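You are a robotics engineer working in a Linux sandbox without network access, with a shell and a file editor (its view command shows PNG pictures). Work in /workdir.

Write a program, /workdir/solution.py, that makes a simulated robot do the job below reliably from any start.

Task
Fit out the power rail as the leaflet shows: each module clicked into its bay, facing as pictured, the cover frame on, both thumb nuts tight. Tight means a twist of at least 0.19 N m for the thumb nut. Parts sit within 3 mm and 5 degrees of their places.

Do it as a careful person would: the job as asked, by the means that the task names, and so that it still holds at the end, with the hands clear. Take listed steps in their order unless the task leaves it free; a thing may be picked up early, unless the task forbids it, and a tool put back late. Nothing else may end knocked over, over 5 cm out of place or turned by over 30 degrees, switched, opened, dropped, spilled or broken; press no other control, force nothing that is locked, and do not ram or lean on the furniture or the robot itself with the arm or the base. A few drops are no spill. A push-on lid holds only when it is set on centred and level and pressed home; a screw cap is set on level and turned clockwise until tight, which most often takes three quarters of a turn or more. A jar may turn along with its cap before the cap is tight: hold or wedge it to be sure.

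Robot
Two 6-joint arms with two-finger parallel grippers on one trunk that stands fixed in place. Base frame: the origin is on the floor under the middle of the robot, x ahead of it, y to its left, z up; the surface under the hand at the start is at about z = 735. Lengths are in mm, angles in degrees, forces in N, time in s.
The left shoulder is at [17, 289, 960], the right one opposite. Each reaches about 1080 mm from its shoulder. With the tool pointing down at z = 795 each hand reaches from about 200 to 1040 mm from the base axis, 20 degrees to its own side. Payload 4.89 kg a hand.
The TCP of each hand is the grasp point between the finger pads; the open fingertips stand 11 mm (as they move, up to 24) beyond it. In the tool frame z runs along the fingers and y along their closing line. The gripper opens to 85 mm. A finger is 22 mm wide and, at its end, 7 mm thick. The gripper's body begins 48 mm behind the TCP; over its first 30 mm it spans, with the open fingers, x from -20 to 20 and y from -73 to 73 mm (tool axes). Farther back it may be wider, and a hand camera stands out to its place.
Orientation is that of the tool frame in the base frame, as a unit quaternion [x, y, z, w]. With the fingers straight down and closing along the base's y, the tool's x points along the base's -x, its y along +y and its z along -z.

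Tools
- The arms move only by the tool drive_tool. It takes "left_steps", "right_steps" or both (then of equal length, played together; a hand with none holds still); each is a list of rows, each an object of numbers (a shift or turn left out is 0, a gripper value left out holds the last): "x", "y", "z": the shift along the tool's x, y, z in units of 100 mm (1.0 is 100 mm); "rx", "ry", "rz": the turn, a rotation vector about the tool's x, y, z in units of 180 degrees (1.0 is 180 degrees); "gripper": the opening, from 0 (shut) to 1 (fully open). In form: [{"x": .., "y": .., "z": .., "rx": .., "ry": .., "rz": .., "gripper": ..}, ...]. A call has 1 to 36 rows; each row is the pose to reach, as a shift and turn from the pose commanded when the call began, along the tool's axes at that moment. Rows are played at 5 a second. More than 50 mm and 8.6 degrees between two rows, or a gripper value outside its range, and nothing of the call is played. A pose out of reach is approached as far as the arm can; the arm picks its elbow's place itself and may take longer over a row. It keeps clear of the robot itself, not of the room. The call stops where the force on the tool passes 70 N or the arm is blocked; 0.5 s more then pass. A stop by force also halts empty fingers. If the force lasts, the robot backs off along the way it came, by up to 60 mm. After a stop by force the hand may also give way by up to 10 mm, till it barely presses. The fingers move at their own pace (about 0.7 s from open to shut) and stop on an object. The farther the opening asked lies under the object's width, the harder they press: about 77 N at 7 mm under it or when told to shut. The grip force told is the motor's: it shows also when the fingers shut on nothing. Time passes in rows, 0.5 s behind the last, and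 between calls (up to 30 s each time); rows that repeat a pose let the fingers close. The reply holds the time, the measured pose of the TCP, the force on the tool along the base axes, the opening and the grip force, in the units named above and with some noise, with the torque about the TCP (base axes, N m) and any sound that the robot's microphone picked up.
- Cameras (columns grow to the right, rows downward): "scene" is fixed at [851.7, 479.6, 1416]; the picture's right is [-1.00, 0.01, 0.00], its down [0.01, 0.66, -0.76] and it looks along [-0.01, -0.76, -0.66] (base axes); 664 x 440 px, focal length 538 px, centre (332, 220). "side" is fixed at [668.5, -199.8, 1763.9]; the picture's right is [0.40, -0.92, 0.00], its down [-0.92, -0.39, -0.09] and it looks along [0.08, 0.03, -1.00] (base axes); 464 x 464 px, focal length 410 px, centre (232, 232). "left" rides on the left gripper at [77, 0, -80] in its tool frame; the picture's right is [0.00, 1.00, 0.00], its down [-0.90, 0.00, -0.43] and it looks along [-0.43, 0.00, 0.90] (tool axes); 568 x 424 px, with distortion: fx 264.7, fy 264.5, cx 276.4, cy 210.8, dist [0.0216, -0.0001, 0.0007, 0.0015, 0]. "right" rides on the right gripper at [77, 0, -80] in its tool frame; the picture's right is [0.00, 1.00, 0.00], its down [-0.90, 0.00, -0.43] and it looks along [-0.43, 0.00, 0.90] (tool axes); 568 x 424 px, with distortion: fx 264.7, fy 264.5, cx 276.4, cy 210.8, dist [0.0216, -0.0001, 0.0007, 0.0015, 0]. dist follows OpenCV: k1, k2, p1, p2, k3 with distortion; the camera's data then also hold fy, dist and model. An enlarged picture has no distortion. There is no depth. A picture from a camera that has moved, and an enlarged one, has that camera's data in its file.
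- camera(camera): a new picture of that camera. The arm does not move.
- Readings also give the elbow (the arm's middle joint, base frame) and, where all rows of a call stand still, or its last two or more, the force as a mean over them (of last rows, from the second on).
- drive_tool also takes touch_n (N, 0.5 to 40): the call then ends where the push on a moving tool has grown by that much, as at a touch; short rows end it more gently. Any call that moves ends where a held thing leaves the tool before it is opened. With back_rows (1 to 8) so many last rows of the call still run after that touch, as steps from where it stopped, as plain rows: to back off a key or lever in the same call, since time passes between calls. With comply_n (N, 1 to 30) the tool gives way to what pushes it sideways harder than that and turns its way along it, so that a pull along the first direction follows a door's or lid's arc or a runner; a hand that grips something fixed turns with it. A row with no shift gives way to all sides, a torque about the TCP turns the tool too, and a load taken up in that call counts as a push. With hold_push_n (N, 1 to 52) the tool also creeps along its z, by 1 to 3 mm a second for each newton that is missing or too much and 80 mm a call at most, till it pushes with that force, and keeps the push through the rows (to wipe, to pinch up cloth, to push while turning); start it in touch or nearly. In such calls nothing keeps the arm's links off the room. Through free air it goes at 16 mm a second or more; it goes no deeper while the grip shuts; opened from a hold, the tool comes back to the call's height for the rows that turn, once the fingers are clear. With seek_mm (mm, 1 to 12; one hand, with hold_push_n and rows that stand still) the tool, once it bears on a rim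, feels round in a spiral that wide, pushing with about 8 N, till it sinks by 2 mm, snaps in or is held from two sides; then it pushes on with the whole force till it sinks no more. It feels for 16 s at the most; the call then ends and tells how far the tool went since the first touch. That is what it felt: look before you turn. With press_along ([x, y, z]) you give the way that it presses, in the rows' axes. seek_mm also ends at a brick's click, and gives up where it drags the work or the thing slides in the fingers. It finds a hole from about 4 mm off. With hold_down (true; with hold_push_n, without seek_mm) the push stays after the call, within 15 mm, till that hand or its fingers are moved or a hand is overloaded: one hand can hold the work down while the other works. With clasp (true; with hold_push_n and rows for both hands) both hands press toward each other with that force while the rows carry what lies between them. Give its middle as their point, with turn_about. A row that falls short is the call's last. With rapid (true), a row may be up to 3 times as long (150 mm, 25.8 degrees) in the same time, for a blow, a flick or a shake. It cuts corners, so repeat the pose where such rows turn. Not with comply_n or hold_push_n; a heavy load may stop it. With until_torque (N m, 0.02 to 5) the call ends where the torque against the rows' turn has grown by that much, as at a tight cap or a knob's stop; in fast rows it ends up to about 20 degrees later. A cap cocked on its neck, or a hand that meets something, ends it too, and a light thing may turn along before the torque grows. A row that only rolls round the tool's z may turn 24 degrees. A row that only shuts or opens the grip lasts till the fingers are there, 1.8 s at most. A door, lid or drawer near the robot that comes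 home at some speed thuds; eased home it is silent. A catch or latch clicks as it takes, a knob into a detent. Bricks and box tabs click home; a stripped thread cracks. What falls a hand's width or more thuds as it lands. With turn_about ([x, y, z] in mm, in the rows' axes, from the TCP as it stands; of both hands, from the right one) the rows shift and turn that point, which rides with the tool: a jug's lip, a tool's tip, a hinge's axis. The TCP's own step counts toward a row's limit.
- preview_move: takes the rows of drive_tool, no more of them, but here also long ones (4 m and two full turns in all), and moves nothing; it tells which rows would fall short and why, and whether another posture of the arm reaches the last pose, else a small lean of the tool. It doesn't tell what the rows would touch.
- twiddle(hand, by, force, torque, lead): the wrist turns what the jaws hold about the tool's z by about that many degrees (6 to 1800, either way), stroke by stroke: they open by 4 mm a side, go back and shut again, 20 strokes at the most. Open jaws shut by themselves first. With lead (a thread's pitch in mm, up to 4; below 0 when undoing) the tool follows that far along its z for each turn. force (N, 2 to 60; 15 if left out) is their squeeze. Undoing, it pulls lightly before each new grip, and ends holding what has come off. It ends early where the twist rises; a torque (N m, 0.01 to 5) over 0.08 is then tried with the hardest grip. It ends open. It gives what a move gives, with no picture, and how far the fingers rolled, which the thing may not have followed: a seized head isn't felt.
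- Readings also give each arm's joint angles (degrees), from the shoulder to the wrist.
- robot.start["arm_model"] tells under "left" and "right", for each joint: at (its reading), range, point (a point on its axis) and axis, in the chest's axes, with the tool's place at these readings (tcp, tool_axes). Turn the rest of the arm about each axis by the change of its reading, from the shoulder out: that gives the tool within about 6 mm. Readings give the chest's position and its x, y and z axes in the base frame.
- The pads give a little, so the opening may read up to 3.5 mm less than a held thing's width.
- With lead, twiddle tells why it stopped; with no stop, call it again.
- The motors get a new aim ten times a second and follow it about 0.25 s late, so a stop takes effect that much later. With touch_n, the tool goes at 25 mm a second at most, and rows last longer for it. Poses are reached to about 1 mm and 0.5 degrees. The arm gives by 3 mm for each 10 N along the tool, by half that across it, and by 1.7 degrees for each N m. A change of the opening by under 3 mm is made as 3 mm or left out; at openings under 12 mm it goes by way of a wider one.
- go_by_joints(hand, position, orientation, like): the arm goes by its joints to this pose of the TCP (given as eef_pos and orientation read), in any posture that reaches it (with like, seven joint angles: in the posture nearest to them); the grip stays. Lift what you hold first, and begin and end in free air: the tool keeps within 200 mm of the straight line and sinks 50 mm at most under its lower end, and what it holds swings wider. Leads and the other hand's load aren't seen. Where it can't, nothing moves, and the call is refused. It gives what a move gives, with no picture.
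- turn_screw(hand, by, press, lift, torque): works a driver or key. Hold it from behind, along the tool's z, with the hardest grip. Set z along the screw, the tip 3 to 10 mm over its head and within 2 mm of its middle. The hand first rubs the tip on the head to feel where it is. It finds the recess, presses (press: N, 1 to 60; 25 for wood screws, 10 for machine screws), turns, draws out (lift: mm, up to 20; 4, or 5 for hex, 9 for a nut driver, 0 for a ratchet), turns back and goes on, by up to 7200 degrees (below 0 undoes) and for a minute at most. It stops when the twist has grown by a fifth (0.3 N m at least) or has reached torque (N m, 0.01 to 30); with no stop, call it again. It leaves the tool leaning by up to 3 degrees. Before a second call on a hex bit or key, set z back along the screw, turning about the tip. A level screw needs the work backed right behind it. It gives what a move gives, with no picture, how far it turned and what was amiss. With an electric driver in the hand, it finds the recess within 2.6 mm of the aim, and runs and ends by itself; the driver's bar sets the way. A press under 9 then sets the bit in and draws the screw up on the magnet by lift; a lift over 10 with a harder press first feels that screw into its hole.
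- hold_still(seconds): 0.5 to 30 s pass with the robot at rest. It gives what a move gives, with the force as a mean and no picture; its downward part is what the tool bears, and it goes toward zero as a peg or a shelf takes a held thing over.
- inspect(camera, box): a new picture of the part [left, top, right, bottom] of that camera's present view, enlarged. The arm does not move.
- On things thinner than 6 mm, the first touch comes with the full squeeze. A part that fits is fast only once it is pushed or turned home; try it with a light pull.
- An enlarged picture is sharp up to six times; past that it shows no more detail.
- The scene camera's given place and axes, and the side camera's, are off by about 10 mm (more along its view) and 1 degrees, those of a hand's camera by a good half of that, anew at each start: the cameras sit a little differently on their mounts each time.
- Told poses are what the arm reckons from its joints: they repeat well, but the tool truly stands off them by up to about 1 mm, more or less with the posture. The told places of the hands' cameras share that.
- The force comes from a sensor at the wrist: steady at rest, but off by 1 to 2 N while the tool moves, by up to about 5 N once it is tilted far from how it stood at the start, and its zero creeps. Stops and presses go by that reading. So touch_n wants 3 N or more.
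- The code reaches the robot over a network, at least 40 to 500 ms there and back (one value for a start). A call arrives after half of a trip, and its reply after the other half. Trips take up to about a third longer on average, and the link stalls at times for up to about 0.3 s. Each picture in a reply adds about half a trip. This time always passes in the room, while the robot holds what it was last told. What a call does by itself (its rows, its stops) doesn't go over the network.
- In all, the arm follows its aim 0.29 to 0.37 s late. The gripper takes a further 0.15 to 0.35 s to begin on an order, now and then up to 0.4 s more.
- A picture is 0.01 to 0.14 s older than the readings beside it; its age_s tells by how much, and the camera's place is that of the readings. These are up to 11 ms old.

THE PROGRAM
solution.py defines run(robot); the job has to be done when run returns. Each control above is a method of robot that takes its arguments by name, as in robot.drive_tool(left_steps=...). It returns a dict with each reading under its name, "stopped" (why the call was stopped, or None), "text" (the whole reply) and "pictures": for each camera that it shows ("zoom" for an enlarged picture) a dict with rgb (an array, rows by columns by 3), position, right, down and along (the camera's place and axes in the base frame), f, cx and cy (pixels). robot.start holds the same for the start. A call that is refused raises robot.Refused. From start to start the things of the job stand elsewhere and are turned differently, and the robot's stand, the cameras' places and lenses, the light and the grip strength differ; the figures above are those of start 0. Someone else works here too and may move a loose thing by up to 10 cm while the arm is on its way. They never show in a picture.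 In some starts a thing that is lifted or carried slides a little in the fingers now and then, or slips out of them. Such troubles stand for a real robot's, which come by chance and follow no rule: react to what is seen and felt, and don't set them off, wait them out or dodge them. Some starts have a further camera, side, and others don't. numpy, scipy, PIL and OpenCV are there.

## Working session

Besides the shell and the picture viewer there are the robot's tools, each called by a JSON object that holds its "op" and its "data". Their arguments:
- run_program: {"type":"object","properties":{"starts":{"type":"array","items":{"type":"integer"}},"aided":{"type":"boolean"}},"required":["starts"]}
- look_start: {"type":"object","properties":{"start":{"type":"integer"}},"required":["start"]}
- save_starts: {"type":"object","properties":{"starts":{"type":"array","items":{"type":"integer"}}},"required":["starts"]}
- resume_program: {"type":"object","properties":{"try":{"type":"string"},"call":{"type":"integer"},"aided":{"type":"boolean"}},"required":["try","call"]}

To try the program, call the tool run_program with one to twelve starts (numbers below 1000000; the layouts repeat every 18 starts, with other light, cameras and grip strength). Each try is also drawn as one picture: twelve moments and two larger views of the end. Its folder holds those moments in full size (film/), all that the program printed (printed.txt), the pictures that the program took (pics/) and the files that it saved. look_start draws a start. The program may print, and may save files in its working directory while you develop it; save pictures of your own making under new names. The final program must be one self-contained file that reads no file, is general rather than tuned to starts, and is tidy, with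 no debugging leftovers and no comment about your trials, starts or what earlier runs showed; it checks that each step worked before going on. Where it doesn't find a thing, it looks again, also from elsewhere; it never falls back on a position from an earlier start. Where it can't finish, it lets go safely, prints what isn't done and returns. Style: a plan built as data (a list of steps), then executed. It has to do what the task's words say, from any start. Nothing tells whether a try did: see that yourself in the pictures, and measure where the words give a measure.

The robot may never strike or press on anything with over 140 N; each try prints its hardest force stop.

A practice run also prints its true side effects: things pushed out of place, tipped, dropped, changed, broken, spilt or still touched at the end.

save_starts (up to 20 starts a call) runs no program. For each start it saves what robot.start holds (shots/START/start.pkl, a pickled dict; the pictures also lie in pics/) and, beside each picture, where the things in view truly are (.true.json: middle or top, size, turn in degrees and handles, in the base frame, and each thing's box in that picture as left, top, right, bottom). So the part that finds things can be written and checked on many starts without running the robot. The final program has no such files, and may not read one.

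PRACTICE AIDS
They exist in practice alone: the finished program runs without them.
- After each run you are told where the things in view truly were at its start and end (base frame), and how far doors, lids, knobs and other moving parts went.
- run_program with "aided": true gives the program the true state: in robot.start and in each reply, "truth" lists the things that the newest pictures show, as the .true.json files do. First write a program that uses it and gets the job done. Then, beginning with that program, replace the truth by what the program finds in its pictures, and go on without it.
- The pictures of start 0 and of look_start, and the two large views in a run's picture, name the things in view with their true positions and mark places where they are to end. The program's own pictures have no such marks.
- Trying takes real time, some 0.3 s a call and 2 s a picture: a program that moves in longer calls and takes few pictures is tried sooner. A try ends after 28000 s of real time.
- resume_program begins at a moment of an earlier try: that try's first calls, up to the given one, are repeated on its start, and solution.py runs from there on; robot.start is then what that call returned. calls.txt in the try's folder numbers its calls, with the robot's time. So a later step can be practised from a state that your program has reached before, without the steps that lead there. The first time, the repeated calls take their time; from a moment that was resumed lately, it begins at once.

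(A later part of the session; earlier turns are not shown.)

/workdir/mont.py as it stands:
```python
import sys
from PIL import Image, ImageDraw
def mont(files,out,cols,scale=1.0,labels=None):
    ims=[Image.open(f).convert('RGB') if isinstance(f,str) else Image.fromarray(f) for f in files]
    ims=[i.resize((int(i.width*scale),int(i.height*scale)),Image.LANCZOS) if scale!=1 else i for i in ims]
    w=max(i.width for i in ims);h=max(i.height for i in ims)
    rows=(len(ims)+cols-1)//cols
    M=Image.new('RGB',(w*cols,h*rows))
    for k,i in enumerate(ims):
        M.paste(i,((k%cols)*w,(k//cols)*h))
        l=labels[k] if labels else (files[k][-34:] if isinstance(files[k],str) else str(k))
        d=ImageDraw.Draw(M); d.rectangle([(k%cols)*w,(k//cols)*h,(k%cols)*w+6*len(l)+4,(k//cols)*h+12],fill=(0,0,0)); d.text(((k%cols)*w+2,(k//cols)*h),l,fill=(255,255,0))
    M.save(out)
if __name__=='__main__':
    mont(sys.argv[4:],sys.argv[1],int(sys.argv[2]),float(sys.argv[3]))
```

```bash
cd /workdir && cat src/d_arm.py; cat k19.py; ls runs | tail -20; cat runs/021_start2017/printed.txt
```

```text
# ---------------------------------------------------------------- the arms

UPPER_ARM, FOREARM, SIDESTEP, WRIST, TOOL = 425.0, 392.2, 133.3, 100.0, 242.0
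JOINT_RANGE = np.array([(-165, 165), (-90, 108), (10, 160), (-60, 268), (12, 165), (-171, 171)])
FOREARM_BOXES = np.array([box(60, 60, 60), box(45, 42, (0, FOREARM)), box(45, 68, (FOREARM - 105, FOREARM + 45))])
KNUCKLE_BOX = box((-62, 60), 48, 48)
WRIST_BOX = box(46, 46, (-62, 90))
HAND_BOXES = np.array([box(40, 44, (-160, -93)), box((-59, -28), 21, (-124, -80)), box((36, 108), 28, (-134, -62))])
DOWN = pose(ry=180)
PADS = pose(z=14)  # where the finger pads bear on a part, in the tool's axes
SWINGS = np.array([PADS @ pose(ry=angle) @ inv(PADS) for angle in (-7, 7)])


@functools.lru_cache(maxsize=None)
def finger_boxes(opening):
    tip, half = fingertip(opening), opening / 2
    parts = ((11, 0, 7.5, 38, 0), (9, 0, 13.5, 42, 6), (18, -2, 34, 62, 40))
    fingers = [box(x, (s * (half + inner), s * (half + outer)), (tip - start, tip - end))
               for x, inner, outer, start, end in parts for s in (-1, 1)]
    return np.array([*fingers, box(20, 64 + opening / 8, (-92, -46))])


def bulk(shape, hold):
    """The room that a carried part needs, in the tool's axes: it may swing a little between the pads."""
    return np.concatenate(SWINGS[:, None] @ hold @ shape.solids)


class Hand:
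    """One arm with its gripper and camera: its model, its latest readings and its moves."""

    def __init__(self, name, link):
        self.name, self.link = name, link
        self.side = 1 if name == "right" else -1
        start = link.robot.start
        self.base = np.add(start["chest position"], start["arm_model"][name]["point"][0])
        self.mount = inv(self.tool) @ told_camera(start["pictures"][name])
        self.mount_error = np.eye(4)
        self.calibrated = False
        self.held, self.hold, self.span = None, np.eye(4), 0.0

    def read(self, what):
        return np.array(self.link.readings[f"{self.name}_{what}"], float)

    @property
    def tool(self):
        return pose(*self.read("eef_pos"), *Rotation.from_quat(self.read("orientation")).as_rotvec(degrees=True))

    @property
    def width(self):
        return round(float(self.read("grip_width")))

    @property
    def joints(self):
        return np.delete(self.read("joint angles"), 2)

    @property
    def load(self):
        return self.tool @ self.hold @ self.held.shape.solids if self.held else ()

    @property
    def tip(self):
        """Boxes round the fingers and what they carry, in the tool's axes."""
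        return np.array([*finger_boxes(self.width), *(bulk(self.held.shape, self.hold) if self.held else ())])

    def solve(self, tool):
        """The joint angles for a pose of the tool, elbow up; None if it is out of reach."""
        x, z = tool[:3, 0], tool[:3, 2]
        wrist = tool[:3, 3] - TOOL * z - self.base
        radius = math.hypot(*wrist[:2])
        if radius < 2 * SIDESTEP:
            return None
        heading = math.atan2(wrist[1], wrist[0]) - self.side * math.asin(SIDESTEP / radius)
        out = np.array([math.cos(heading), math.sin(heading), 0])
        sideways = np.array([-out[1], out[0], 0])
        slope = math.atan2(z @ out, -z[2])
        knuckle = math.cos(slope) * out + math.sin(slope) * UP
        ahead, above = (wrist - WRIST * knuckle) @ out, wrist[2] - WRIST * knuckle[2]
        bend = (ahead ** 2 + above ** 2 - UPPER_ARM ** 2 - FOREARM ** 2) / (2 * UPPER_ARM * FOREARM)
        if abs(bend) > 1:
            return None
        elbow = math.acos(bend)
        shoulder = math.atan2(ahead, above) - math.atan2(FOREARM * math.sin(elbow), UPPER_ARM + FOREARM * bend)
        roll = math.atan2(knuckle @ tool[:3, 1], -knuckle @ x)
        joints = np.degrees([self.side * heading, shoulder, elbow, shoulder + elbow + slope,
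                             math.acos(self.side * z @ sideways), self.side * roll])
        return joints if ((joints > JOINT_RANGE[:, 0]) & (joints < JOINT_RANGE[:, 1])).all() else None

    def links(self, joints):
        """The poses of the forearm, the wrist's two joints and the tool."""
        swing, shoulder, elbow, pitch, lean, roll = joints
        upper = pose(*self.base, rz=self.side * swing) @ pose(ry=shoulder)
        fore = upper @ pose(z=UPPER_ARM, ry=elbow)
        knuckle = fore @ pose(y=self.side * SIDESTEP, z=FOREARM, ry=-pitch)
        wrist = knuckle @ pose(x=WRIST, rx=self.side * (90 - lean)) @ DOWN
        return fore, knuckle, wrist, wrist @ pose(z=TOOL, rz=self.side * roll)

    def boxes(self, joints, opening, load=None):
        """Boxes round the arm, the hand and the solids that it carries (given in the tool's axes)."""
        fore, knuckle, wrist, tool = self.links(joints)
        arm = [*fore @ FOREARM_BOXES, knuckle @ KNUCKLE_BOX, wrist @ WRIST_BOX]
        carried = () if load is None else tool @ load
        return np.array([*arm, *(tool @ HAND_BOXES), *(tool @ finger_boxes(opening)), *carried])

    def evenly(self, path, pace):
        """The tool's poses along a path of joint angles, no more than `pace` (mm, degrees) apart."""
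        poses = [self.links(joints)[-1] for joints in path]
        marks = np.cumsum([0] + [max(np.divide(apart(a, b), pace)) for a, b in zip(poses, poses[1:])])
        rows = np.linspace(0, marks[-1], int(marks[-1]) + 2)
        return [self.links(joints)[-1] for joints in zip(*(np.interp(rows, marks, column) for column in path.T))]

    def drive(self, poses, opening=None, **options):
        """Play the poses as rows, in as few calls as may be; gives the last reply."""
        poses = list(poses)
        while True:
            tool, rows = self.tool, []
            if max(np.divide(apart(tool, poses[0]), (45, 8))) > 1:
                poses.insert(0, between(tool, poses[0], 0.5))
            back = inv(tool)
            while poses and len(rows) < 36 and norm(turn_of(back @ poses[0])) < 170:
                step = back @ poses.pop(0)
                rows.append(row(step[:3, 3], turn_of(step), opening))
            reply = self.play(rows, **options)
            if not poses or reply["stopped"]:
                return reply

    def play(self, rows, **options):
        reply = self.link.call("drive_tool", **{f"{self.name}_steps": rows}, **options)
        if self.held and "left the tool" in str(reply["stopped"]):
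            self.link.call("hold_still", seconds=1)
            raise Retry(f"the {self.held.kind} part has slipped in the fingers")
        return reply

    def follow(self, poses, opening=None):
        """Go along a way that should be free."""
        stop = self.drive([*poses, poses[-1], poses[-1]], opening)["stopped"]
        if stop:
            raise Retry(f"the {self.name} hand was stopped on its way: {stop}")

    def straight(self, goal, pace=30.0, opening=None, **options):
        """Move on a straight line, `pace` mm a row."""
        start = self.tool
        count = int(max(np.divide(apart(start, goal), (pace, 6)))) + 1
        return self.drive([between(start, goal, min(1, i / count)) for i in range(1, count + 3)], opening, **options)

    def settle(self, goal, within=0.4):
        for _ in range(3):
            distance, angle = apart(self.tool, goal)
            if distance < within and angle < within / 2:
                break
            self.straight(goal)

    def grip(self, opening):
        """Shut or open the fingers; gives the opening that they reach."""
        self.play([row(opening=opening)] * 4)
        return float(self.read("grip_width"))

    def is_gripping(self):
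        return abs(self.width - self.span) <= 4

    def roll(self, angle, pace, lead=0.0, **options):
        """Turn about the tool's z, `pace` degrees a row, and follow a thread's lead."""
        angles = np.linspace(0, angle, math.ceil(abs(angle) / pace) + 1)[1:]
        return self.play([row((0, 0, lead * a / 360), (0, 0, a)) for a in (*angles, angle)], **options)

    def press(self, force, **options):
        """Push straight down with a force, then ease off so that the arm is no longer sprung."""
        down = (-self.tool[2, :3]).tolist()
        self.play([row()] * 12, hold_push_n=force, press_along=down, **options)
        self.play([row()] * 7, hold_push_n=4, press_along=down)

    def rise(self):
        """Lift the fingers and what they hold over everything on the desk."""
        for _ in range(2):
            tool = self.tool
            goal = above(tool, self.tip)
            if goal[2, 3] > tool[2, 3] + 3 and self.straight(goal, pace=20)["stopped"]:
                raise Retry(f"the {self.name} hand was stopped as it rose")

    def look(self, at=None, zoom=2.0):
        """A picture from the hand's camera; enlarged round a point, if one is given."""
        if at is None:
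            return View(self.link.call("camera", camera=self.name)["pictures"][self.name], self)
        whole = self.link.robot.start["pictures"][self.name]
        size = np.array(whole["rgb"].shape[1::-1])
        ray = carry(inv(self.tool @ self.mount @ self.mount_error), at)
        middle = whole["f"] * ray[:2] / ray[2] + (whole["cx"], whole["cy"])
        corner = np.clip(middle - size / zoom / 2, 0, size - size / zoom)
        frame = [int(v) for v in (*corner, *(corner + size / zoom))]
        return View(self.link.call("inspect", camera=self.name, box=frame)["pictures"]["zoom"], self)


def along_pads(tool):
    """The steepest way up along the faces of the finger pads."""
    return unit(UP - tool[2, 1] * tool[:3, 1])


def above(tool, boxes):
    """The tool's pose raised along its pads' faces till the boxes, given in its axes, are over all on the desk."""
    way = along_pads(tool)
    return shifted(tool, way / way[2] * (CRUISE + 2 - lowest(tool @ boxes)))


def row(shift=(0, 0, 0), turn=(0, 0, 0), opening=None):
    values = dict(zip(("x", "y", "z", "rx", "ry", "rz"), (*np.divide(shift, 100), *np.divide(turn, 180))))
    if opening is not None:
        values["gripper"] = min(1.0, opening / 85)
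    return {key: float(value) for key, value in values.items()}


class Link:
    """Calls the robot and keeps its latest readings."""

    def __init__(self, robot):
        self.robot, self.readings = robot, robot.start
        self.clicks = 0

    def call(self, control, **arguments):
        try:
            reply = getattr(self.robot, control)(**arguments)
        except self.robot.Refused as refusal:
            raise Retry(f"{control} was refused: {refusal}") from refusal
        if "left_eef_pos" in reply:
            self.readings = reply
        self.clicks += "snap" in str(reply.get("heard"))
        return reply
# offline planning test with true poses
from devv import *
import sys
def mkcell(s):
    r=R(); r.start=pickle.load(open(f'shots/{s}/start.pkl','rb')); c=Cell(r); T=truths(s)
    c.desk=truedesk(s); c.main=min(c.hands,key=lambda h:norm((c.at(330,430)-h.base)[:2]))
    for h in c.hands: h.calibrated=True
    t=[t for t in T if t['name']=='power rail'][0]; c.rail=Thing('rail',pose(*t['centre'][:2],759,rz=t['yaw']))
    c.mat=Thing('mat',c.desk@{9:pose(314,413,739,rz=2.7),13:pose(301,426,739,rz=-2.1),11:pose(324,432,739)}.get(s,pose(327,431,739)))
    for t in T:
        k=[k for k in('frame','nut','red s','white o','blue c','yellow n','green v') if k in t['name']]
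        if k:
            P=tpose(t)
            if t['tilt']==90: P=pose(*t['centre'],rz=180)@pose(ry=90)
            elif t['tilt']:
                m=carry(inv(c.mat.place),t['centre'])[:2]; ax=np.argmax(abs(m)-(170,260)); out=c.mat.place[:3,ax]*np.sign(m[ax])
                P=pose(*t['centre'],*(np.cross(UP,out)*t['tilt']))@pose(rz=t['yaw'])
            c.loose.append(Thing(k[0].split()[0],P))
    return c
def desc(leg,th):
    if not leg.hand: return 'NONE'
    a=th.place@leg.grasp.pose; b=leg.goal@leg.grasp.pose
    return f"{leg.hand.name[0]}{leg.cost:.1f}/{180-tilt_of(a):.0f}/{180-tilt_of(b):.0f}"
def sim(c):
    out=[]
    def aside(th,keep=(),depth=0):
        leg=best_leg(c,th,free_places(c,th,keep))
        if not leg.hand: out.append(f'STUCK {th.kind}'); return False
        z=footprint(th.shape,leg.goal,20); crowd=in_the_way(c,z,th)
        if crowd: return aside(crowd[0],[*keep,*z])
        out.append(f'({th.kind[:3]} {desc(leg,th)})'); th.place=leg.goal; return True
    home=c.rail.place; w=working_place(c)
    for th in in_the_way(c,swept(home,w),None): aside(th,swept(home,w))
    leg=best_leg(c,c.rail,[(0,w)])
    out.append(f"rail {(inv(c.desk)@w-inv(c.desk)@home)[:2,3].round()} {yaw_of(inv(home)@w):.0f} {desc(leg,c.rail)} w{leg.grasp.width if leg.hand else 0}")
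    c.rail.place=w
    jobs=[(k,[pose(BAYS[i],0,15)]) for i,k in enumerate(s.kind for s in SEATS[:6])]+[('frame',either_way(pose(z=23)))]+[('nut',[pose(x,0,38,rz=t) for t in range(0,360,30)]) for x in STUDS]
    for k,seats in jobs:
        th=min([t for t in c.loose if t.kind==k],key=lambda p:norm(p.middle-carry(w,seats[0][:3,3])))
        for tol in (3,5,7,9):
            leg=best_leg(c,th,[(0,w@s) for s in seats])
            if leg.cost<tol: out.append(f'{k[:3]} {desc(leg,th)}'); break
            if not aside(th): break
        else: out.append('FAIL '+k)
        c.loose.remove(th); c.fitted.append(th)
    leg=best_leg(c,c.rail,[(12*sh,between(home,w,sh)) for sh in(0,.2,.4,.6)])
    out.append(f'back {desc(leg,c.rail)} {apart(leg.goal,home)[0] if leg.hand else -1:.0f}')
    return out
if __name__=='__main__':
  for s in map(int,sys.argv[1:]):
    c=mkcell(s); t0=time.time(); o=sim(c); print(s,f'{time.time()-t0:.0f}s',' '.join(o),flush=True)
020_start1016
020_start1017
020_start1018
020_start1019
020_start1020
020_start1021
020_start1022
020_start1023
021_start2016
021_start2017
021_start2018
021_start2019
021_start2020
021_start2021
021_start2022
021_start2023
021_start2024
021_start2025
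021_start2032
021_start2033
click in the yellow network module: the yellow part has slipped in the fingers
tighten the second thumb nut: the nut part has slipped in the fingers
tighten the second thumb nut: the nut part can't be taken where it lies
tighten the second thumb nut: the nut part can't be taken where it lies
tighten the second thumb nut: the nut part can't be taken where it lies
tighten the second thumb nut: the nut part can't be taken where it lies
tighten the second thumb nut: the nut part can't be taken where it lies
tighten the second thumb nut: the nut part can't be taken where it lies
tighten the second thumb nut: the nut part can't be taken where it lies
Not done: tighten the second thumb nut; put the rail back; take the hands away
```

```bash
cd /workdir && nproc && cat devv.py | head -40; ls runs/021_start2017 runs/021_start2017/film; tail -30 runs/021_start2017/calls.txt | cut -c1-200; cat runs/021_start2017/*.txt | grep -i -n "nut" | head -20
```

```text
2
from core import *
import pickle,json,glob,time
from mont import mont
def tilt_of(place): return np.degrees(np.arccos(np.clip(place[2, 2], -1, 1)))
class R: Refused=Exception
def startviews(s):
    r=R(); r.start=pickle.load(open(f'shots/{s}/start.pkl','rb')); L=Link(r); H={n:Hand(n,L) for n in('left','right')}
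    return {c:View(p,H.get(c)) for c,p in r.start['pictures'].items()},H
def draw(v,edges,boxes=(),scale=1,col=(255,0,255),im=None):
    if im is None: im=cv2.resize(np.clip(v.image,0,255).astype(np.uint8),None,fx=scale,fy=scale,interpolation=cv2.INTER_CUBIC)
    e=v.facing(edges,list(boxes))
    for u in v.project(e[:,0]): cv2.circle(im,tuple(np.rint(((u+.5)*scale-.5)*16).astype(int)),12,col,-1,cv2.LINE_AA,4)
    return im
def truths(s):
    T={}
    for f in sorted(glob.glob(f'shots/{s}/pics/*.true.json')):
        for t in json.load(open(f))['things']: T[(t['name'],tuple(t['centre']))]=t
    return list(T.values())
def load(run):
    d=pickle.load(open(f'runs/{run}/log.pkl','rb')); r=R(); r.start=d['start']; c=Cell(r); H={h.name:h for h in c.hands}
    out=[]
    for e in d['log']:
        c.link.readings=e['readings']; p=dict(e['picture']); p['rgb']=cv2.imdecode(p['rgb'],1)
        v=View(p,H[e['hand']]); v.tag=e['tag']; v.truth=e['truth']; v.err=e['err']; v.tool=H[e['hand']].tool; out.append(v)
    c.desk=d.get('desk')
    return c,d,out
def truedesk(s):
    T=[t for t in truths(s%18) if t['name']=='red porch'][0]
    return pose(*T['centre'][:2],rz=T['yaw']+90)@pose(-197,-757)
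RUN9=[0,2,3,4,5,9,10,12,13,14,15,16]
def loadc(s):
    c,d,V=load(f'009_start{s}'); res,rails=pickle.load(open('errs9.pkl','rb'))
    for h in c.hands: h.mount_error=res[s,h.name]; h.calibrated=True
    c.main=V[0].hand
    c.rail=Thing('rail',rails[s,c.main.name])
    return c,d,V
def rect(v,P,xr,yr,k=4):
    xs=np.arange(xr[0],xr[1],1/k); ys=np.arange(yr[1],yr[0],-1/k)
    g=carry(P,np.stack([*np.meshgrid(xs,ys),np.zeros((len(ys),len(xs)))],2))
    return np.clip(v.sample(v.project(g)),0,255).astype(np.uint8)
runs/021_start2017:
calls.txt
film
film.png
pics
printed.txt
solution.py

runs/021_start2017/film:
00_0s.png
01_43s.png
02_106s.png
03_184s.png
04_256s.png
05_363s.png
06_450s.png
07_617s.png
08_858s.png
09_1063s.png
10_1252s.png
11_1457s.png
624 1392.7 s drive_tool
625 1392.9 s camera
626 1395.5 s drive_tool
627 1395.7 s camera
628 1406.9 s drive_tool
629 1409.6 s drive_tool
630 1409.8 s inspect
631 1415.4 s drive_tool
632 1417.1 s drive_tool
633 1417.3 s inspect
634 1424.0 s drive_tool
635 1424.2 s camera
636 1426.6 s drive_tool
637 1426.8 s camera
638 1429.2 s drive_tool
639 1429.4 s camera
640 1432.7 s drive_tool
641 1432.9 s camera
642 1435.8 s drive_tool
643 1435.9 s camera
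644 1438.2 s drive_tool
645 1438.4 s camera
646 1440.8 s drive_tool
647 1441.0 s camera
648 1443.4 s drive_tool
649 1443.6 s camera
650 1451.3 s drive_tool
651 1451.5 s inspect
652 1456.2 s drive_tool
653 1456.4 s inspect
655:tighten the second thumb nut: the nut part has slipped in the fingers
656:tighten the second thumb nut: the nut part can't be taken where it lies
657:tighten the second thumb nut: the nut part can't be taken where it lies
658:tighten the second thumb nut: the nut part can't be taken where it lies
659:tighten the second thumb nut: the nut part can't be taken where it lies
660:tighten the second thumb nut: the nut part can't be taken where it lies
661:tighten the second thumb nut: the nut part can't be taken where it lies
662:tighten the second thumb nut: the nut part can't be taken where it lies
663:Not done: tighten the second thumb nut; put the rail back; take the hands away
```

```bash
cd /workdir && cat src/f_find.py
```

```text
# ---------------------------------------------------------------- finding the things

LEVEL = (10, 10, 0.3, 0.05, 0.05, 5)
FREE = (10, 10, 6, 10, 10, 10)
HUES = dict(red=0, yellow=50, green=125, blue=225)
SURVEY = ((120, 630), (120, 460), (120, 290), (120, 130), (350, 130), (350, 290), (350, 460), (350, 630))


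def find_desk(cell):
    hands = {hand.name: hand for hand in cell.hands}
    views = [View(picture, hands.get(name)) for name, picture in cell.link.robot.start["pictures"].items()]
    for turn in (40, -80, 40):
        best, rival = scan(views, DESK.outline, pose(z=TABLE), ((200, 1100), (-1000, 600)), 10,
                           np.arange(-75, 75, 1.5), blur=1.1)[:2]
        if best[0] > max(0.2, rival[0] / 0.9):
            cell.desk = shifted(best[1], -TABLE * UP)
            cell.main = min(cell.hands, key=lambda hand: norm((cell.at(330, 430) - hand.base)[:2]))
            return
        for hand in cell.hands:
            hand.straight(hand.tool @ pose(rz=turn))
            views.append(hand.look())
    raise Retry("the desk's edge and its wall are not in sight")


def spot_rail(view, around, area, yaws):
    """Where one picture has the bare rail, however far off its camera's place is."""
    found = [guess for lift in (-24, -12, 0, 12, 24)
             for guess in scan([view], RAIL.outline, shifted(around, (RAIL.top + lift) * UP), area, 2.5, yaws)[:2]]
    guesses = [shifted(top, -RAIL.top * UP) for _, top in sorted(found, key=first, reverse=True)[:3]]
    place, _ = best_fit([view], RAIL, guesses, (10, 10, 10, 1, 1, 3), 5)
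    return fit([view], RAIL, place, (10, 10, 10, 2, 2, 3), 3)


def find_rail(cell):
    for x, y in ((330, 430), (330, 300), (330, 560), (180, 430), (180, 250)):
        cell.aim(cell.main, cell.at(x, y), 340, yaw_of(cell.desk))
        place, share = spot_rail(cell.main.look(), shifted(cell.desk, (BOARD + 16) * UP),
                                 ((x - 170, x + 170), (y - 240, y + 240)), np.arange(0, 180, 2))
        if share > 0.8:
            cell.rail = Thing("rail", on_board(place))
            return
    raise Retry("the rail is not in sight")


def calibrate(cell, hand):
    """Find how the camera truly sits on the hand, from views of the rail from all sides; gives the views."""
    corners = np.column_stack([oblong(300, 80), [10] * 4])
    views, sightings = [], []

    def misses(unknown):
        truly = carry(pose(*unknown[6:8], BOARD + 16, rz=unknown[8]), corners)
        errors = [carry(view.told @ pose(*unknown[:6]), seen) - truly for view, seen in zip(views, sightings)]
        return np.r_[np.ravel(errors), unknown[:6] / (10, 10, 20, 1, 1, 1)]

    place, hand.mount_error = cell.rail.place, np.eye(4)
    for heading, x in ((0, 0), (70, -60), (140, 60), (-70, 60), (-140, -60)):
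        cell.aim(hand, carry(place, (x, 0, RAIL.top)), 230, yaw_of(cell.desk) + heading)
        view = hand.look()
        seen, share = spot_rail(view, place, ((-35, 35), (-35, 35)), np.arange(-3, 3.1))
        if share > 0.8:
            views.append(view)
            sightings.append(carry(inv(view.camera) @ seen, corners))
            solved = least_squares(misses, [0] * 6 + [*place[:2, 3], yaw_of(place)]).x
            hand.mount_error, place = pose(*solved[:6]), pose(*solved[6:8], BOARD + 16, rz=solved[8])
    place, share = fit(views, RAIL, place, LEVEL, 2.5, hand=hand)
    hand.calibrated = len(views) > 3 and share > 0.85
    if not hand.calibrated:
        raise Retry(f"the {hand.name} camera's views of the rail don't agree")
    if hand is cell.main:
        cell.rail.place = on_board(place)
    return views


def face_rail(cell, views):
    """Turn the rail's pose so that its x runs away from the red mark."""
    def redness(place):
        mark = carry(place, RED_MARK)
        boxes = [*place @ grown(RAIL.solids, -0.8), *cell.screens(cell.rail)]
        colours = [np.median(view.colours(mark), axis=0) for view in views if view.sees(mark, boxes).all()
                   and unit(mark[4] - view.camera[:3, 3]) @ place[:3, 1] > 0.2]
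        return np.median([(red - green) / (red + green + 10) for red, green, _ in colours] or [0.28])

    plain, marked = sorted(either_way(cell.rail.place), key=redness)
    if redness(marked) - redness(plain) < 0.12:
        raise Retry("the rail's red mark is not in sight")
    cell.rail.place = marked


class Study:
    """Works out from some pictures how a part lies that is about at a place."""

    def __init__(self, cell, views, shape, guess, *without):
        self.mat, self.guess, self.others = cell.mat, guess, cell.screens(*without)
        self.views = [view for view in views if len(view.facing(placed(guess, shape.edges), self.others)) > 15]

    def fit(self, shape, guesses, slack=FREE, reach=6):
        return best_fit(self.views, shape, guesses, slack, reach, self.others)

    def lay(self, kind):
        """The pose, the share of the edges that match it, and whether it is plain which way the part faces."""
        if not self.views:
            return self.guess, 0.0, False
        if kind == "frame":
            return *max((self.rest(FRAME, self.guess @ pose(y=off), 2) for off in (0, -6, 6)), key=second), True
        if kind == "nut":
            place, share = self.lay_nut()
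            return place, share * self.is_brass(place), True
        place, share, plain = self.lay_module(SHAPES[kind])
        return place, share * (self.colour(place) == kind), plain

    def rest(self, shape, place, doubt):
        """Lay a part flat on what is under it, if it is within some degrees of that and the pictures allow it."""
        flat = levelled(place)
        inside = -max(abs(carry(inv(self.mat.place), place[:3, 3])[:2]) - (170, 260))
        supports = [BOARD] * int(inside > -8) + [TABLE] * int(inside < 8)
        fits = [self.fit(shape, [shifted(flat, (support - lowest(flat @ shape.solids)) * UP)], LEVEL, 5)
                for support in supports]
        tilted = self.fit(shape, [place, *(rested for rested, _ in fits)], FREE, 3)
        flat = max(fits, key=second)
        return flat if flat[1] > tilted[1] - 0.03 - doubt / 300 and apart(flat[0], tilted[0])[1] < doubt else tilted

    def lay_nut(self):
        """A nut may lie on its collar, on its head, on its rim or aslant.  Its y axis is left level."""
        stances = [pose(), pose(rx=180)]
        stances += [pose(rz=turn) @ pose(ry=tilt) for tilt in (50, 90) for turn in range(0, 360, 30)]
        place, _ = self.fit(NUT, [self.guess, *(shifted(stance, self.guess[:3, 3]) for stance in stances)])
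        axis = place[:3, 2]
        return self.rest(NUT, from_axes(unit(np.cross(np.cross(UP, axis) + 1e-9, axis)), axis, place[:3, 3]), 18)

    def lay_module(self, shape):
        """A module's print tells how it lies.  Where none shows, it is on the face that is least in sight."""
        def in_sight(face):
            return max(unit(view.camera[:3, 3] - face[:3, 3]) @ face[:3, 2] for view in self.views)

        faces = [self.guess @ turn for turn in
                 (pose(), pose(rx=90), pose(ry=90), pose(rx=180), pose(rx=-90), pose(ry=-90))]
        best = 0.0, None
        for face in sorted(faces, key=lambda face: -face[2, 2]):
            for turn in (0, 90, 180, 270) if in_sight(face) > 0.3 and best[0] < 1.05 else ():
                place, share = self.fit(shape, [face @ pose(rz=turn)])
                contrast = self.print_contrast(shape, place)
                if contrast > 0.15 and share > 0.55:
                    best = max(best, (share + 0.3 * min(contrast, 1), place), key=first)
        if best[0]:
            return *self.rest(shape, best[1], 7), True
        place, share = self.rest(BLOCK, self.fit(BLOCK, faces[:3])[0], 7)
        return min(place, place @ pose(rx=180), key=in_sight), share, False

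    def print_contrast(self, shape, place):
        """How well a module's white stripe, or an outlet's dark earth pin, shows where the pose puts it."""
        y, inside, outside, shade = (-8.55, 1, 6.5, -1) if shape is OUTLET else (-17.8, 8, 17, 1)
        points = carry(place, [(x, y, 19) for x in (-inside, 0, inside, -outside, outside)] + [(0, -13.4, 19)])
        contrasts = []
        for view in self.views:
            if unit(view.camera[:3, 3] - points[0]) @ place[:3, 2] > 0.25 and view.sees(points, self.others).all():
                shades = shade * np.log(10 + view.colours(points).min(1).clip(0))
                contrasts.append(np.median(shades[:3]) - shades[3:].max())
        return np.mean(contrasts or [0.0])

    def colours(self, points, boxes):
        return np.concatenate([view.colours(points)[view.sees(points, [*boxes, *self.others])] for view in self.views])

    def colour(self, place):
        points = [np.roll((side * half, a, b), axis) for axis, half in enumerate((22, 22, 19))
                  for side in (-1, 1) for a in (-13, 13) for b in (-13, 13)]
        colours = self.colours(carry(place, points), place @ grown(BLOCK.solids, -0.8))
        if not len(colours):
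            return None
        hue, saturation, _ = cv2.cvtColor(colours[None].clip(1) / 255, cv2.COLOR_RGB2HSV)[0].T
        if np.percentile(saturation, 85) < 0.42:
            return "white"
        return max(HUES, key=lambda kind: saturation @ (abs((hue - HUES[kind] + 180) % 360 - 180) < 25))

    def is_brass(self, place):
        colours = self.colours(carry(place, np.column_stack([disc(7, sides=8), [2.5] * 8])), ())
        return len(colours) > 0 and np.percentile(yellowness(colours), 30) > 0.38


def spot(cell, views, shape, heights, yaws, others):
    """The best place for one of the large things, with its top at one of the heights."""
    best = np.eye(4), 0.0
    for height in heights:
        found = scan(views, shape.outline, shifted(cell.desk, height * UP), WORK_AREA, 2.5, yaws, others)
        guesses = [shifted(top, -shape.top * UP) for _, top in found[:5]]
        best = max(best, best_fit(views, shape, guesses, LEVEL, 5, others), key=second)
        if best[1] > 0.8:
            break
    return best


def find_parts(cell, views):
    """List the parts that lie loose on the desk; tells whether that is all of them."""
    wanted = Counter(seat.kind for seat in SEATS[len(cell.fitted):])
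    cell.loose = []

    def is_free(solids):
        return clearance(solids, np.array([*cell.screens(), *cell.desk @ FURNITURE[1:]])) > -7

    def note(kind, guess):
        if wanted[kind]:
            place, share, plain = Study(cell, views, SHAPES[kind], guess).lay(kind)
            if share > (0.55 if plain else 0.72) and is_free(place @ SHAPES[kind].solids):
                wanted[kind] -= 1
                cell.loose.append(Thing(kind, place))

    def guesses(kinds, heights, search):
        for height in heights:
            found = [guess for view in views if any(wanted[kind] for kind in kinds)
                     for guess in search(view, shifted(cell.desk, height * UP))]
            for score, guess in sorted(found, key=first, reverse=True):
                if score > 0.28 and any(wanted[kind] for kind in kinds):
                    yield guess

    def squares(view, origin):
        return scan([view], BLOCK.outline, origin, WORK_AREA, 2, np.arange(0, 90, 7.5), cell.screens(), 0.9)

    def spots(view, origin):
        return brass_spots(view, origin, WORK_AREA, cell.screens())

    if wanted["frame"]:
        heights = (BOARD + 14, TABLE + 14, BOARD + 30, BOARD + 46, BOARD + 60, BOARD + 72)
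        note("frame", spot(cell, views, FRAME, heights, np.arange(0, 180, 1.5), cell.screens())[0])
    for top in guesses(("white", *HUES), (BOARD + 34, BOARD + 55, BOARD + 78), squares):
        guess = shifted(top, -BLOCK.top * UP)
        if is_free(guess @ BLOCK.solids):
            study = Study(cell, views, BLOCK, guess)
            place, share = study.fit(BLOCK, [guess])
            if share > 0.58:
                note(study.colour(place), place)
    for guess in guesses(("nut",), (BOARD + 5, BOARD + 35, BOARD + 55), spots):
        if is_free(guess @ grown(NUT.solids, 6)):
            note("nut", guess)
    for seat in SEATS[len(cell.fitted):][:1]:
        note(seat.kind, shifted(cell.rail.place @ seat.pose, seat.rim * UP))
    return not +wanted


def sighting(cell, views, number):
    """Where the pictures show a part in or just over its seat, in that seat's axes; None if they don't."""
    kind, place = SEATS[number].kind, cell.rail.place @ SEATS[number].pose
    study = Study(cell, views, SHAPES[kind], place, *cell.loose, *cell.fitted[number:])
    guesses = [shifted(place, lift * UP) for lift in (0, 4, 8)]
    seen, share = study.fit(SHAPES[kind], guesses, (0.7, 0.7, 5, 0.2, 0.2, 0.5), 3)
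    if share < 0.5:
        return None
    if kind == "frame":
        bare, covered = (fit(views, assembly(count), cell.rail.place, LEVEL, 3)[1] for count in (number, number + 1))
        agrees = covered > bare
    else:
        agrees = study.is_brass(seen) if kind == "nut" else study.colour(seen) == kind
    return inv(place) @ seen if agrees else None


def note_next_seat(cell, views):
    """Count the next part as fitted if the pictures show it in its seat."""
    number = len(cell.fitted)
    seen = sighting(cell, views, number) if number < len(SEATS) else None
    if seen is not None and seen[2, 3] < SEATS[number].home:
        cell.fitted.append(Thing(SEATS[number].kind, cell.rail.place @ SEATS[number].pose))


def survey(cell):
    """Look over the whole desk and find everything anew; looks again from elsewhere while parts are missing."""
    hand, views = cell.main, []
    cell.take_over(hand)
    for _ in range(2):
        heading = yaw_of(cell.desk) + next(cell.headings)
        for x, y in SURVEY:
            cell.aim(hand, cell.at(x, y), 300, heading, 18)
            views.append(hand.look())
        shape = assembly(len(cell.fitted))
        place, share = fit(views, shape, cell.rail.place, LEVEL, 6)
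        if share < 0.75:
            yaws = yaw_of(inv(cell.desk) @ place) + np.arange(-45, 45, 1.5)
            place, share = max((place, share), spot(cell, views, shape, (BOARD + 32,), yaws, ()), key=second)
        if share < 0.55:
            continue
        cell.rail.place, rail = on_board(place), place @ shape.solids
        cell.desk = fit(views, DESK, cell.desk, (20, 20, 0.01, 0.01, 0.01, 2), 20, rail)[0]
        cell.mat = Thing("mat", spot(cell, views, MAT, (BOARD,), np.arange(-12, 12.1), rail)[0])
        note_next_seat(cell, views)
        if find_parts(cell, views):
            break
    if share < 0.55:
        raise Retry("the rail is not in sight")
    return views


def examine(cell, thing):
    """Take a loose part's pose from close looks at two sides or more; tells whether it is plain how it faces."""
    hand, views = cell.nearest(thing), []
    cell.take_over(hand)
    toward = math.degrees(math.atan2(*(thing.middle - hand.base)[1::-1]))
    for heading in (-60, 60, 180, 0):
        if thing.kind == "frame":
            cell.aim(hand, carry(thing.place, (110 * (-1) ** len(views), 0, 0)), 230, toward + heading)
            views.append(hand.look())
        else:
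            cell.aim(hand, thing.middle, 200, toward + heading, 30)
            views.append(hand.look(thing.middle))
        if len(views) > 1:
            place, share, plain = Study(cell, views, thing.shape, thing.place, thing).lay(thing.kind)
            if share < 0.55:
                raise Retry(f"the {thing.kind} part is no longer where it was")
            thing.place = place
            if plain and share > 0.75:
                break
    return plain


def track(cell, view, thing):
    """Correct the pose of something on the desk by one picture."""
    shape, own = (assembly(len(cell.fitted)), cell.built()) if thing is cell.rail else (thing.shape, [thing])
    others = [*cell.screens(*own), *view.hand.load]
    place, share = fit([view], shape, thing.place, (10, 10, 0.3, 0.3, 0.3, 5), 5, others)
    if share < 0.53:
        raise Retry(f"the {thing.kind} part is no longer where it was")
    thing.place = on_board(place) if thing is cell.rail else place


def look_at_rail(cell):
    cell.take_over(cell.main)
    cell.aim(cell.main, cell.rail.middle, 260, yaw_of(cell.desk))
    view = cell.main.look()
    track(cell, view, cell.rail)
    return view
```

View /workdir/runs/021_start2017/film.png

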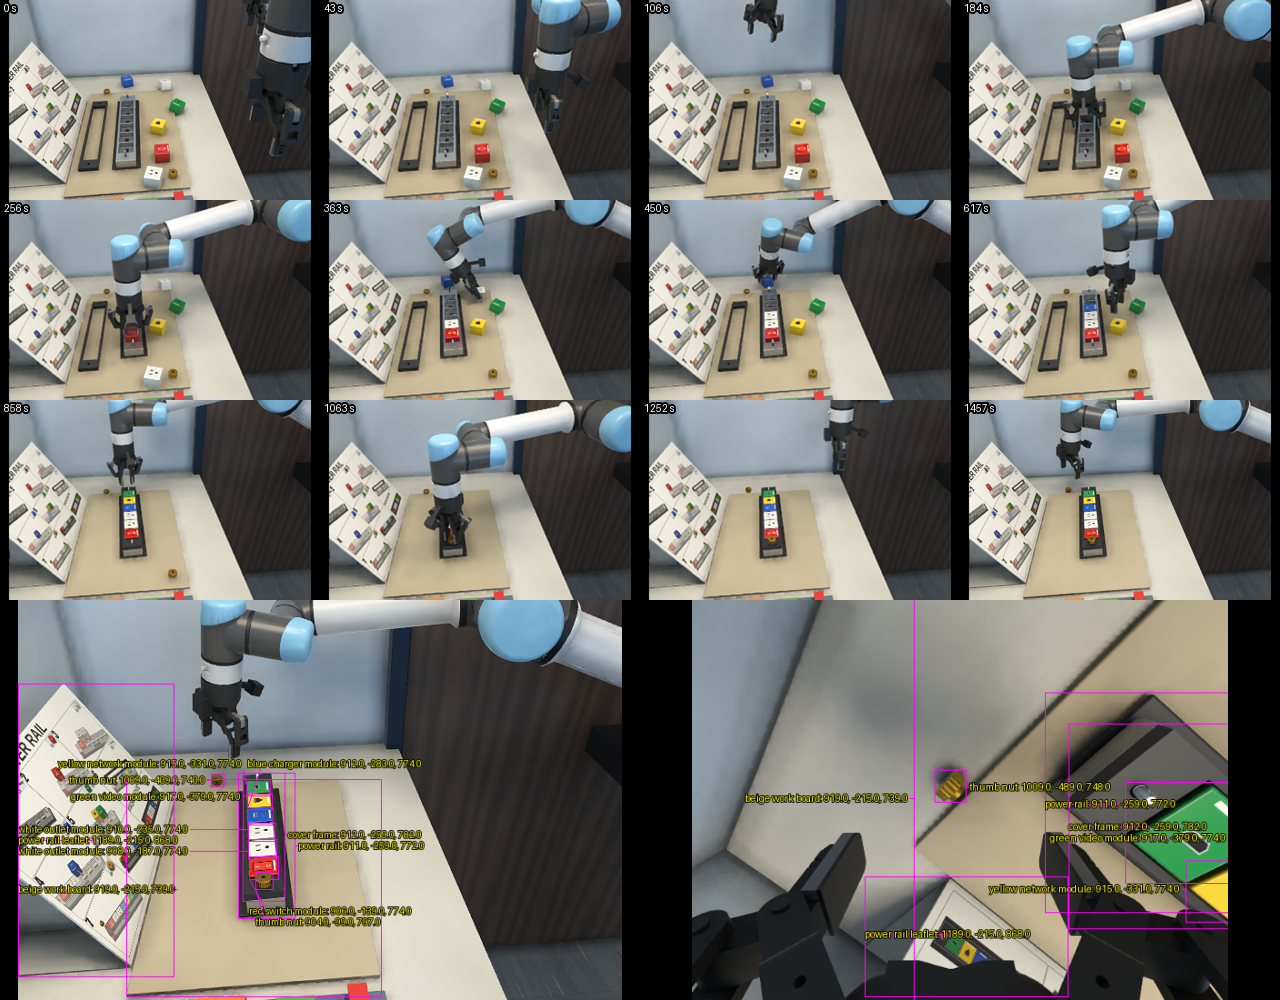

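```bash
cd /workdir && sed -n 490,530p runs/021_start2017/calls.txt; ls runs/021_start2017/pics | tail -12; cat dev_run.py; cat mkresume.py
```

```text
490 1122.6 s inspect
491 1128.5 s drive_tool
492 1128.7 s inspect
493 1134.5 s drive_tool
494 1134.8 s camera
495 1136.4 s drive_tool
496 1140.6 s drive_tool
497 1142.0 s drive_tool
498 1143.5 s drive_tool
499 1144.9 s drive_tool
500 1147.2 s drive_tool
501 1148.8 s drive_tool
502 1150.5 s hold_still
503 1152.5 s drive_tool
504 1154.4 s drive_tool
505 1158.5 s drive_tool
506 1158.7 s camera
507 1161.0 s drive_tool
508 1161.2 s camera
509 1163.6 s drive_tool
510 1163.8 s camera
511 1166.4 s drive_tool
512 1166.6 s camera
513 1169.2 s drive_tool
514 1169.4 s camera
515 1171.7 s drive_tool
516 1171.9 s camera
517 1174.1 s drive_tool
518 1174.3 s camera
519 1176.9 s drive_tool
520 1177.1 s camera
521 1188.7 s drive_tool
522 1191.4 s drive_tool
523 1191.6 s inspect
524 1197.2 s drive_tool
525 1198.9 s drive_tool
526 1199.1 s inspect
527 1205.8 s drive_tool
528 1206.0 s camera
529 1208.5 s drive_tool
530 1208.7 s camera
698_right.json
698_right.png
700_right.json
700_right.png
702_right.json
702_right.png
704_right.json
704_right.png
706_zoom.json
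706_zoom.png
708_zoom.json
708_zoom.png


# ---- development only
import pickle, time, traceback
def tilt_of(place): return np.degrees(np.arccos(np.clip(place[2, 2], -1, 1)))
LOG=[]; TAG=['']; OUT=open('dev.txt','w'); N=[0]; CELL=[None]
def note(*a):
    print(f"[{N[0]} {CELL[0].link.readings.get('time_s',0):.0f}s]" if CELL[0] else '',*a,file=OUT,flush=True)
_view_init=View.__init__
def _vi(self,picture,hand=None):
    _view_init(self,picture,hand)
    if hand is not None:
        p=dict(picture); p['rgb']=cv2.imencode('.png',p['rgb'],[cv2.IMWRITE_PNG_COMPRESSION,1])[1]
        c=CELL[0]; self.n=N[0]
        LOG.append(dict(picture=p,hand=hand.name,n=N[0],readings={k:v for k,v in hand.link.readings.items() if k not in('pictures','text','truth','arm_model')},err=hand.mount_error.copy(),truth=getattr(hand.link,'truth',None),tag=TAG[0],state=state(c)))
View.__init__=_vi
def state(c):
    return dict(desk=c.desk,mat=c.mat and c.mat.place,rail=c.rail and c.rail.place,home=c.rail_home,loose=[(t.kind,t.place) for t in c.loose],fitted=[(t.kind,s.pose) for t,s in zip(c.fitted,SEATS)],main=c.main.name,
      hands={h.name:dict(err=h.mount_error,cal=h.calibrated,held=h.held and (h.held.kind,c.loose.index(h.held) if h.held in c.loose else -1),hold=h.hold,span=h.span) for h in c.hands})
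_call=Link.call
def _c(self,control,**a):
    r=_call(self,control,**a); N[0]+=1
    if r.get('pictures') and r.get('truth'): self.truth=r['truth']
    opts={k:(np.round(v,2).tolist()) for k,v in a.items() if k not in('left_steps','right_steps','camera','box')}
    side='left' if 'left_steps' in a else 'right'
    if 'left_eef_pos' in r and (opts or r.get('stopped') or r.get('heard')):
        note('   ',side[0],opts,'->',r[side+'_eef_pos'],'F',r[side+'_ft_force'],'M',r[side+'_moment'],'w',r[side+'_grip_width'],r.get('stopped') or '',r.get('heard') or '', ' | '.join(l for l in r['text'].split('\n') if ':' not in l[:25])[:300])
    return r
Link.call=_c
def versus(kind,place):
    T=[t for t in getattr(CELL[0].link,'truth',None) or () if {'rail':'power rail','frame':'cover frame','nut':'thumb nut'}.get(kind,kind+' ') in t['name'] and (kind in('rail','frame','nut') or 'module' in t['name'])]
    mid=carry(place,(0,0,13)) if kind=='rail' else place[:3,3]
    if not T: return f'{kind} at {mid.round(1)} yaw {yaw_of(place):.1f} tilt {tilt_of(place):.1f}'
    t=min(T,key=lambda t:norm(mid-t['centre']))
    return f"{kind} at {mid.round(1)} err {(mid-t['centre']).round(1)} yaw {yaw_of(place):.1f}/{t['yaw']} tilt {tilt_of(place):.1f}/{t['tilt']}"
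def wrap(name,after):
    f=globals()[name]
    def g(*a,**k):
        try: r=f(*a,**k)
        except Retry as e:
            note(name,'RETRY',e); raise
        m=after(r,*a,**k)
        if m: note(name,m)
        return r
    globals()[name]=g
_fit=fit; SH=[0]
def fit(*a,**k):
    r=_fit(*a,**k); SH[0]=r[1]; return r
_bf=best_fit
def best_fit(*a,**k):
    r=_bf(*a,**k); SH[0]=BS[0]=r[1]; return r
BS=[0]
wrap('examine',lambda r,c,t,*a:versus(t.kind,t.place))
wrap('track',lambda r,c,v,t,*a:versus(t.kind,t.place)+f' sh {SH[0]:.2f}')
wrap('check_hold',lambda r,h,*a:versus(h.held.kind,h.tool@h.hold)+f' sh {SH[0]:.2f} w {h.read("grip_width")}')
wrap('sighting',lambda r,c,v,n:f'{None if r is None else r[:3,3].round(1)} sh {BS[0]:.2f} '+versus(SEATS[n].kind,c.rail.place@SEATS[n].pose@(np.eye(4) if r is None else r)))
wrap('tighten',lambda r,h:f'{r} M {h.read("moment")}')
wrap('survey',lambda r,c,*a:'\n      '.join(['']+[versus(t.kind,t.place) for t in [c.rail,*c.loose]]))
wrap('take',lambda r,c,t,h,g,*a:f'{t.kind} {h.name} lean {180-tilt_of(h.tool):.0f} cost {g.cost} w {h.read("grip_width")}/{g.width} j {h.joints.round()}')
wrap('release',lambda r,h,*a:'ok')
_attempt=attempt
def attempt(cell,name,*a):
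    CELL[0]=cell; TAG[0]=name; note('=====',name)
    STATES.append((N[0],name,state(cell)))
    return _attempt(cell,name,*a)
STATES=[]
_run=run
def run(robot):
    try: _run(robot)
    except Exception:
        traceback.print_exc(); note(traceback.format_exc())
    finally:
        note('cpu',time.process_time())
        pickle.dump(dict(start=robot.start,log=LOG,states=STATES),open('log.pkl','wb'))
_skim=Cell.skim
def _sk(self,hand,goal):
    r=_skim(self,hand,goal); note('skim',r,hand.tool[:3,3].round()); return r
Cell.skim=_sk
"""mkresume.py out.py 'run:call:code' ... : a dev tail that restores the state of an earlier try"""
import sys,pickle,base64,zlib,numpy as np
cases=[]
for a in sys.argv[2:]:
    run,call,code=a.split(':',2); call=int(call)
    d=pickle.load(open(f'runs/{run}/log.pkl','rb'))
    st=[e for e in d['log'] if e['n']<=call][-1]['state']
    start={k:v for k,v in d['start'].items() if k not in('truth','text')}
    start['pictures']={c:dict(p,rgb=np.zeros_like(p['rgb'])) for c,p in start['pictures'].items()}
    t=float([l for l in open(f'runs/{run}/calls.txt') if l.split()[0]==str(call)][0].split()[1])
    cases.append(dict(t=t,start=start,state=st,code=code.replace('\\n','\n'),call=call))
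blob=base64.b64encode(zlib.compress(pickle.dumps(cases)))
open(sys.argv[1],'w').write(f'''
import base64,zlib
CASES=pickle.loads(zlib.decompress(base64.b64decode({blob!r})))
class Proxy:
    def __init__(s,r,start): s._r=r; s.start=start
    def __getattr__(s,k): return getattr(s._r,k)
def _run(robot):
    case=min(CASES,key=lambda c:abs(c['t']-robot.start['time_s'])); st=case['state']; N[0]=case['call']
    c=cell=Cell(Proxy(robot,case['start'])); c.link.readings=robot.start; H={{h.name:h for h in c.hands}}; CELL[0]=c
    c.desk=st['desk']; c.mat=Thing('mat',st['mat']); c.rail=Thing('rail',st['rail']); c.rail_home=st['home']
    c.loose=[Thing(*t) for t in st['loose']]; c.fitted=[Thing(k,c.rail.place@s) for k,s in st['fitted']]; c.main=H[st['main']]
    for n,h in st['hands'].items():
        H[n].mount_error=h['err']; H[n].calibrated=h['cal']; H[n].hold=h['hold']; H[n].span=h['span']
        if h['held']: H[n].held=c.loose[h['held'][1]] if h['held'][1]>=0 else c.rail
    hand=next((h for h in c.hands if h.held),c.main)
    def steps(a,b=None):
        for step in PLAN[a:b]:
            if not attempt(c,*step): print('FAILED',step[0]); break
    exec(case['code'],dict(globals(),cell=c,hand=hand,steps=steps))
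''')
```

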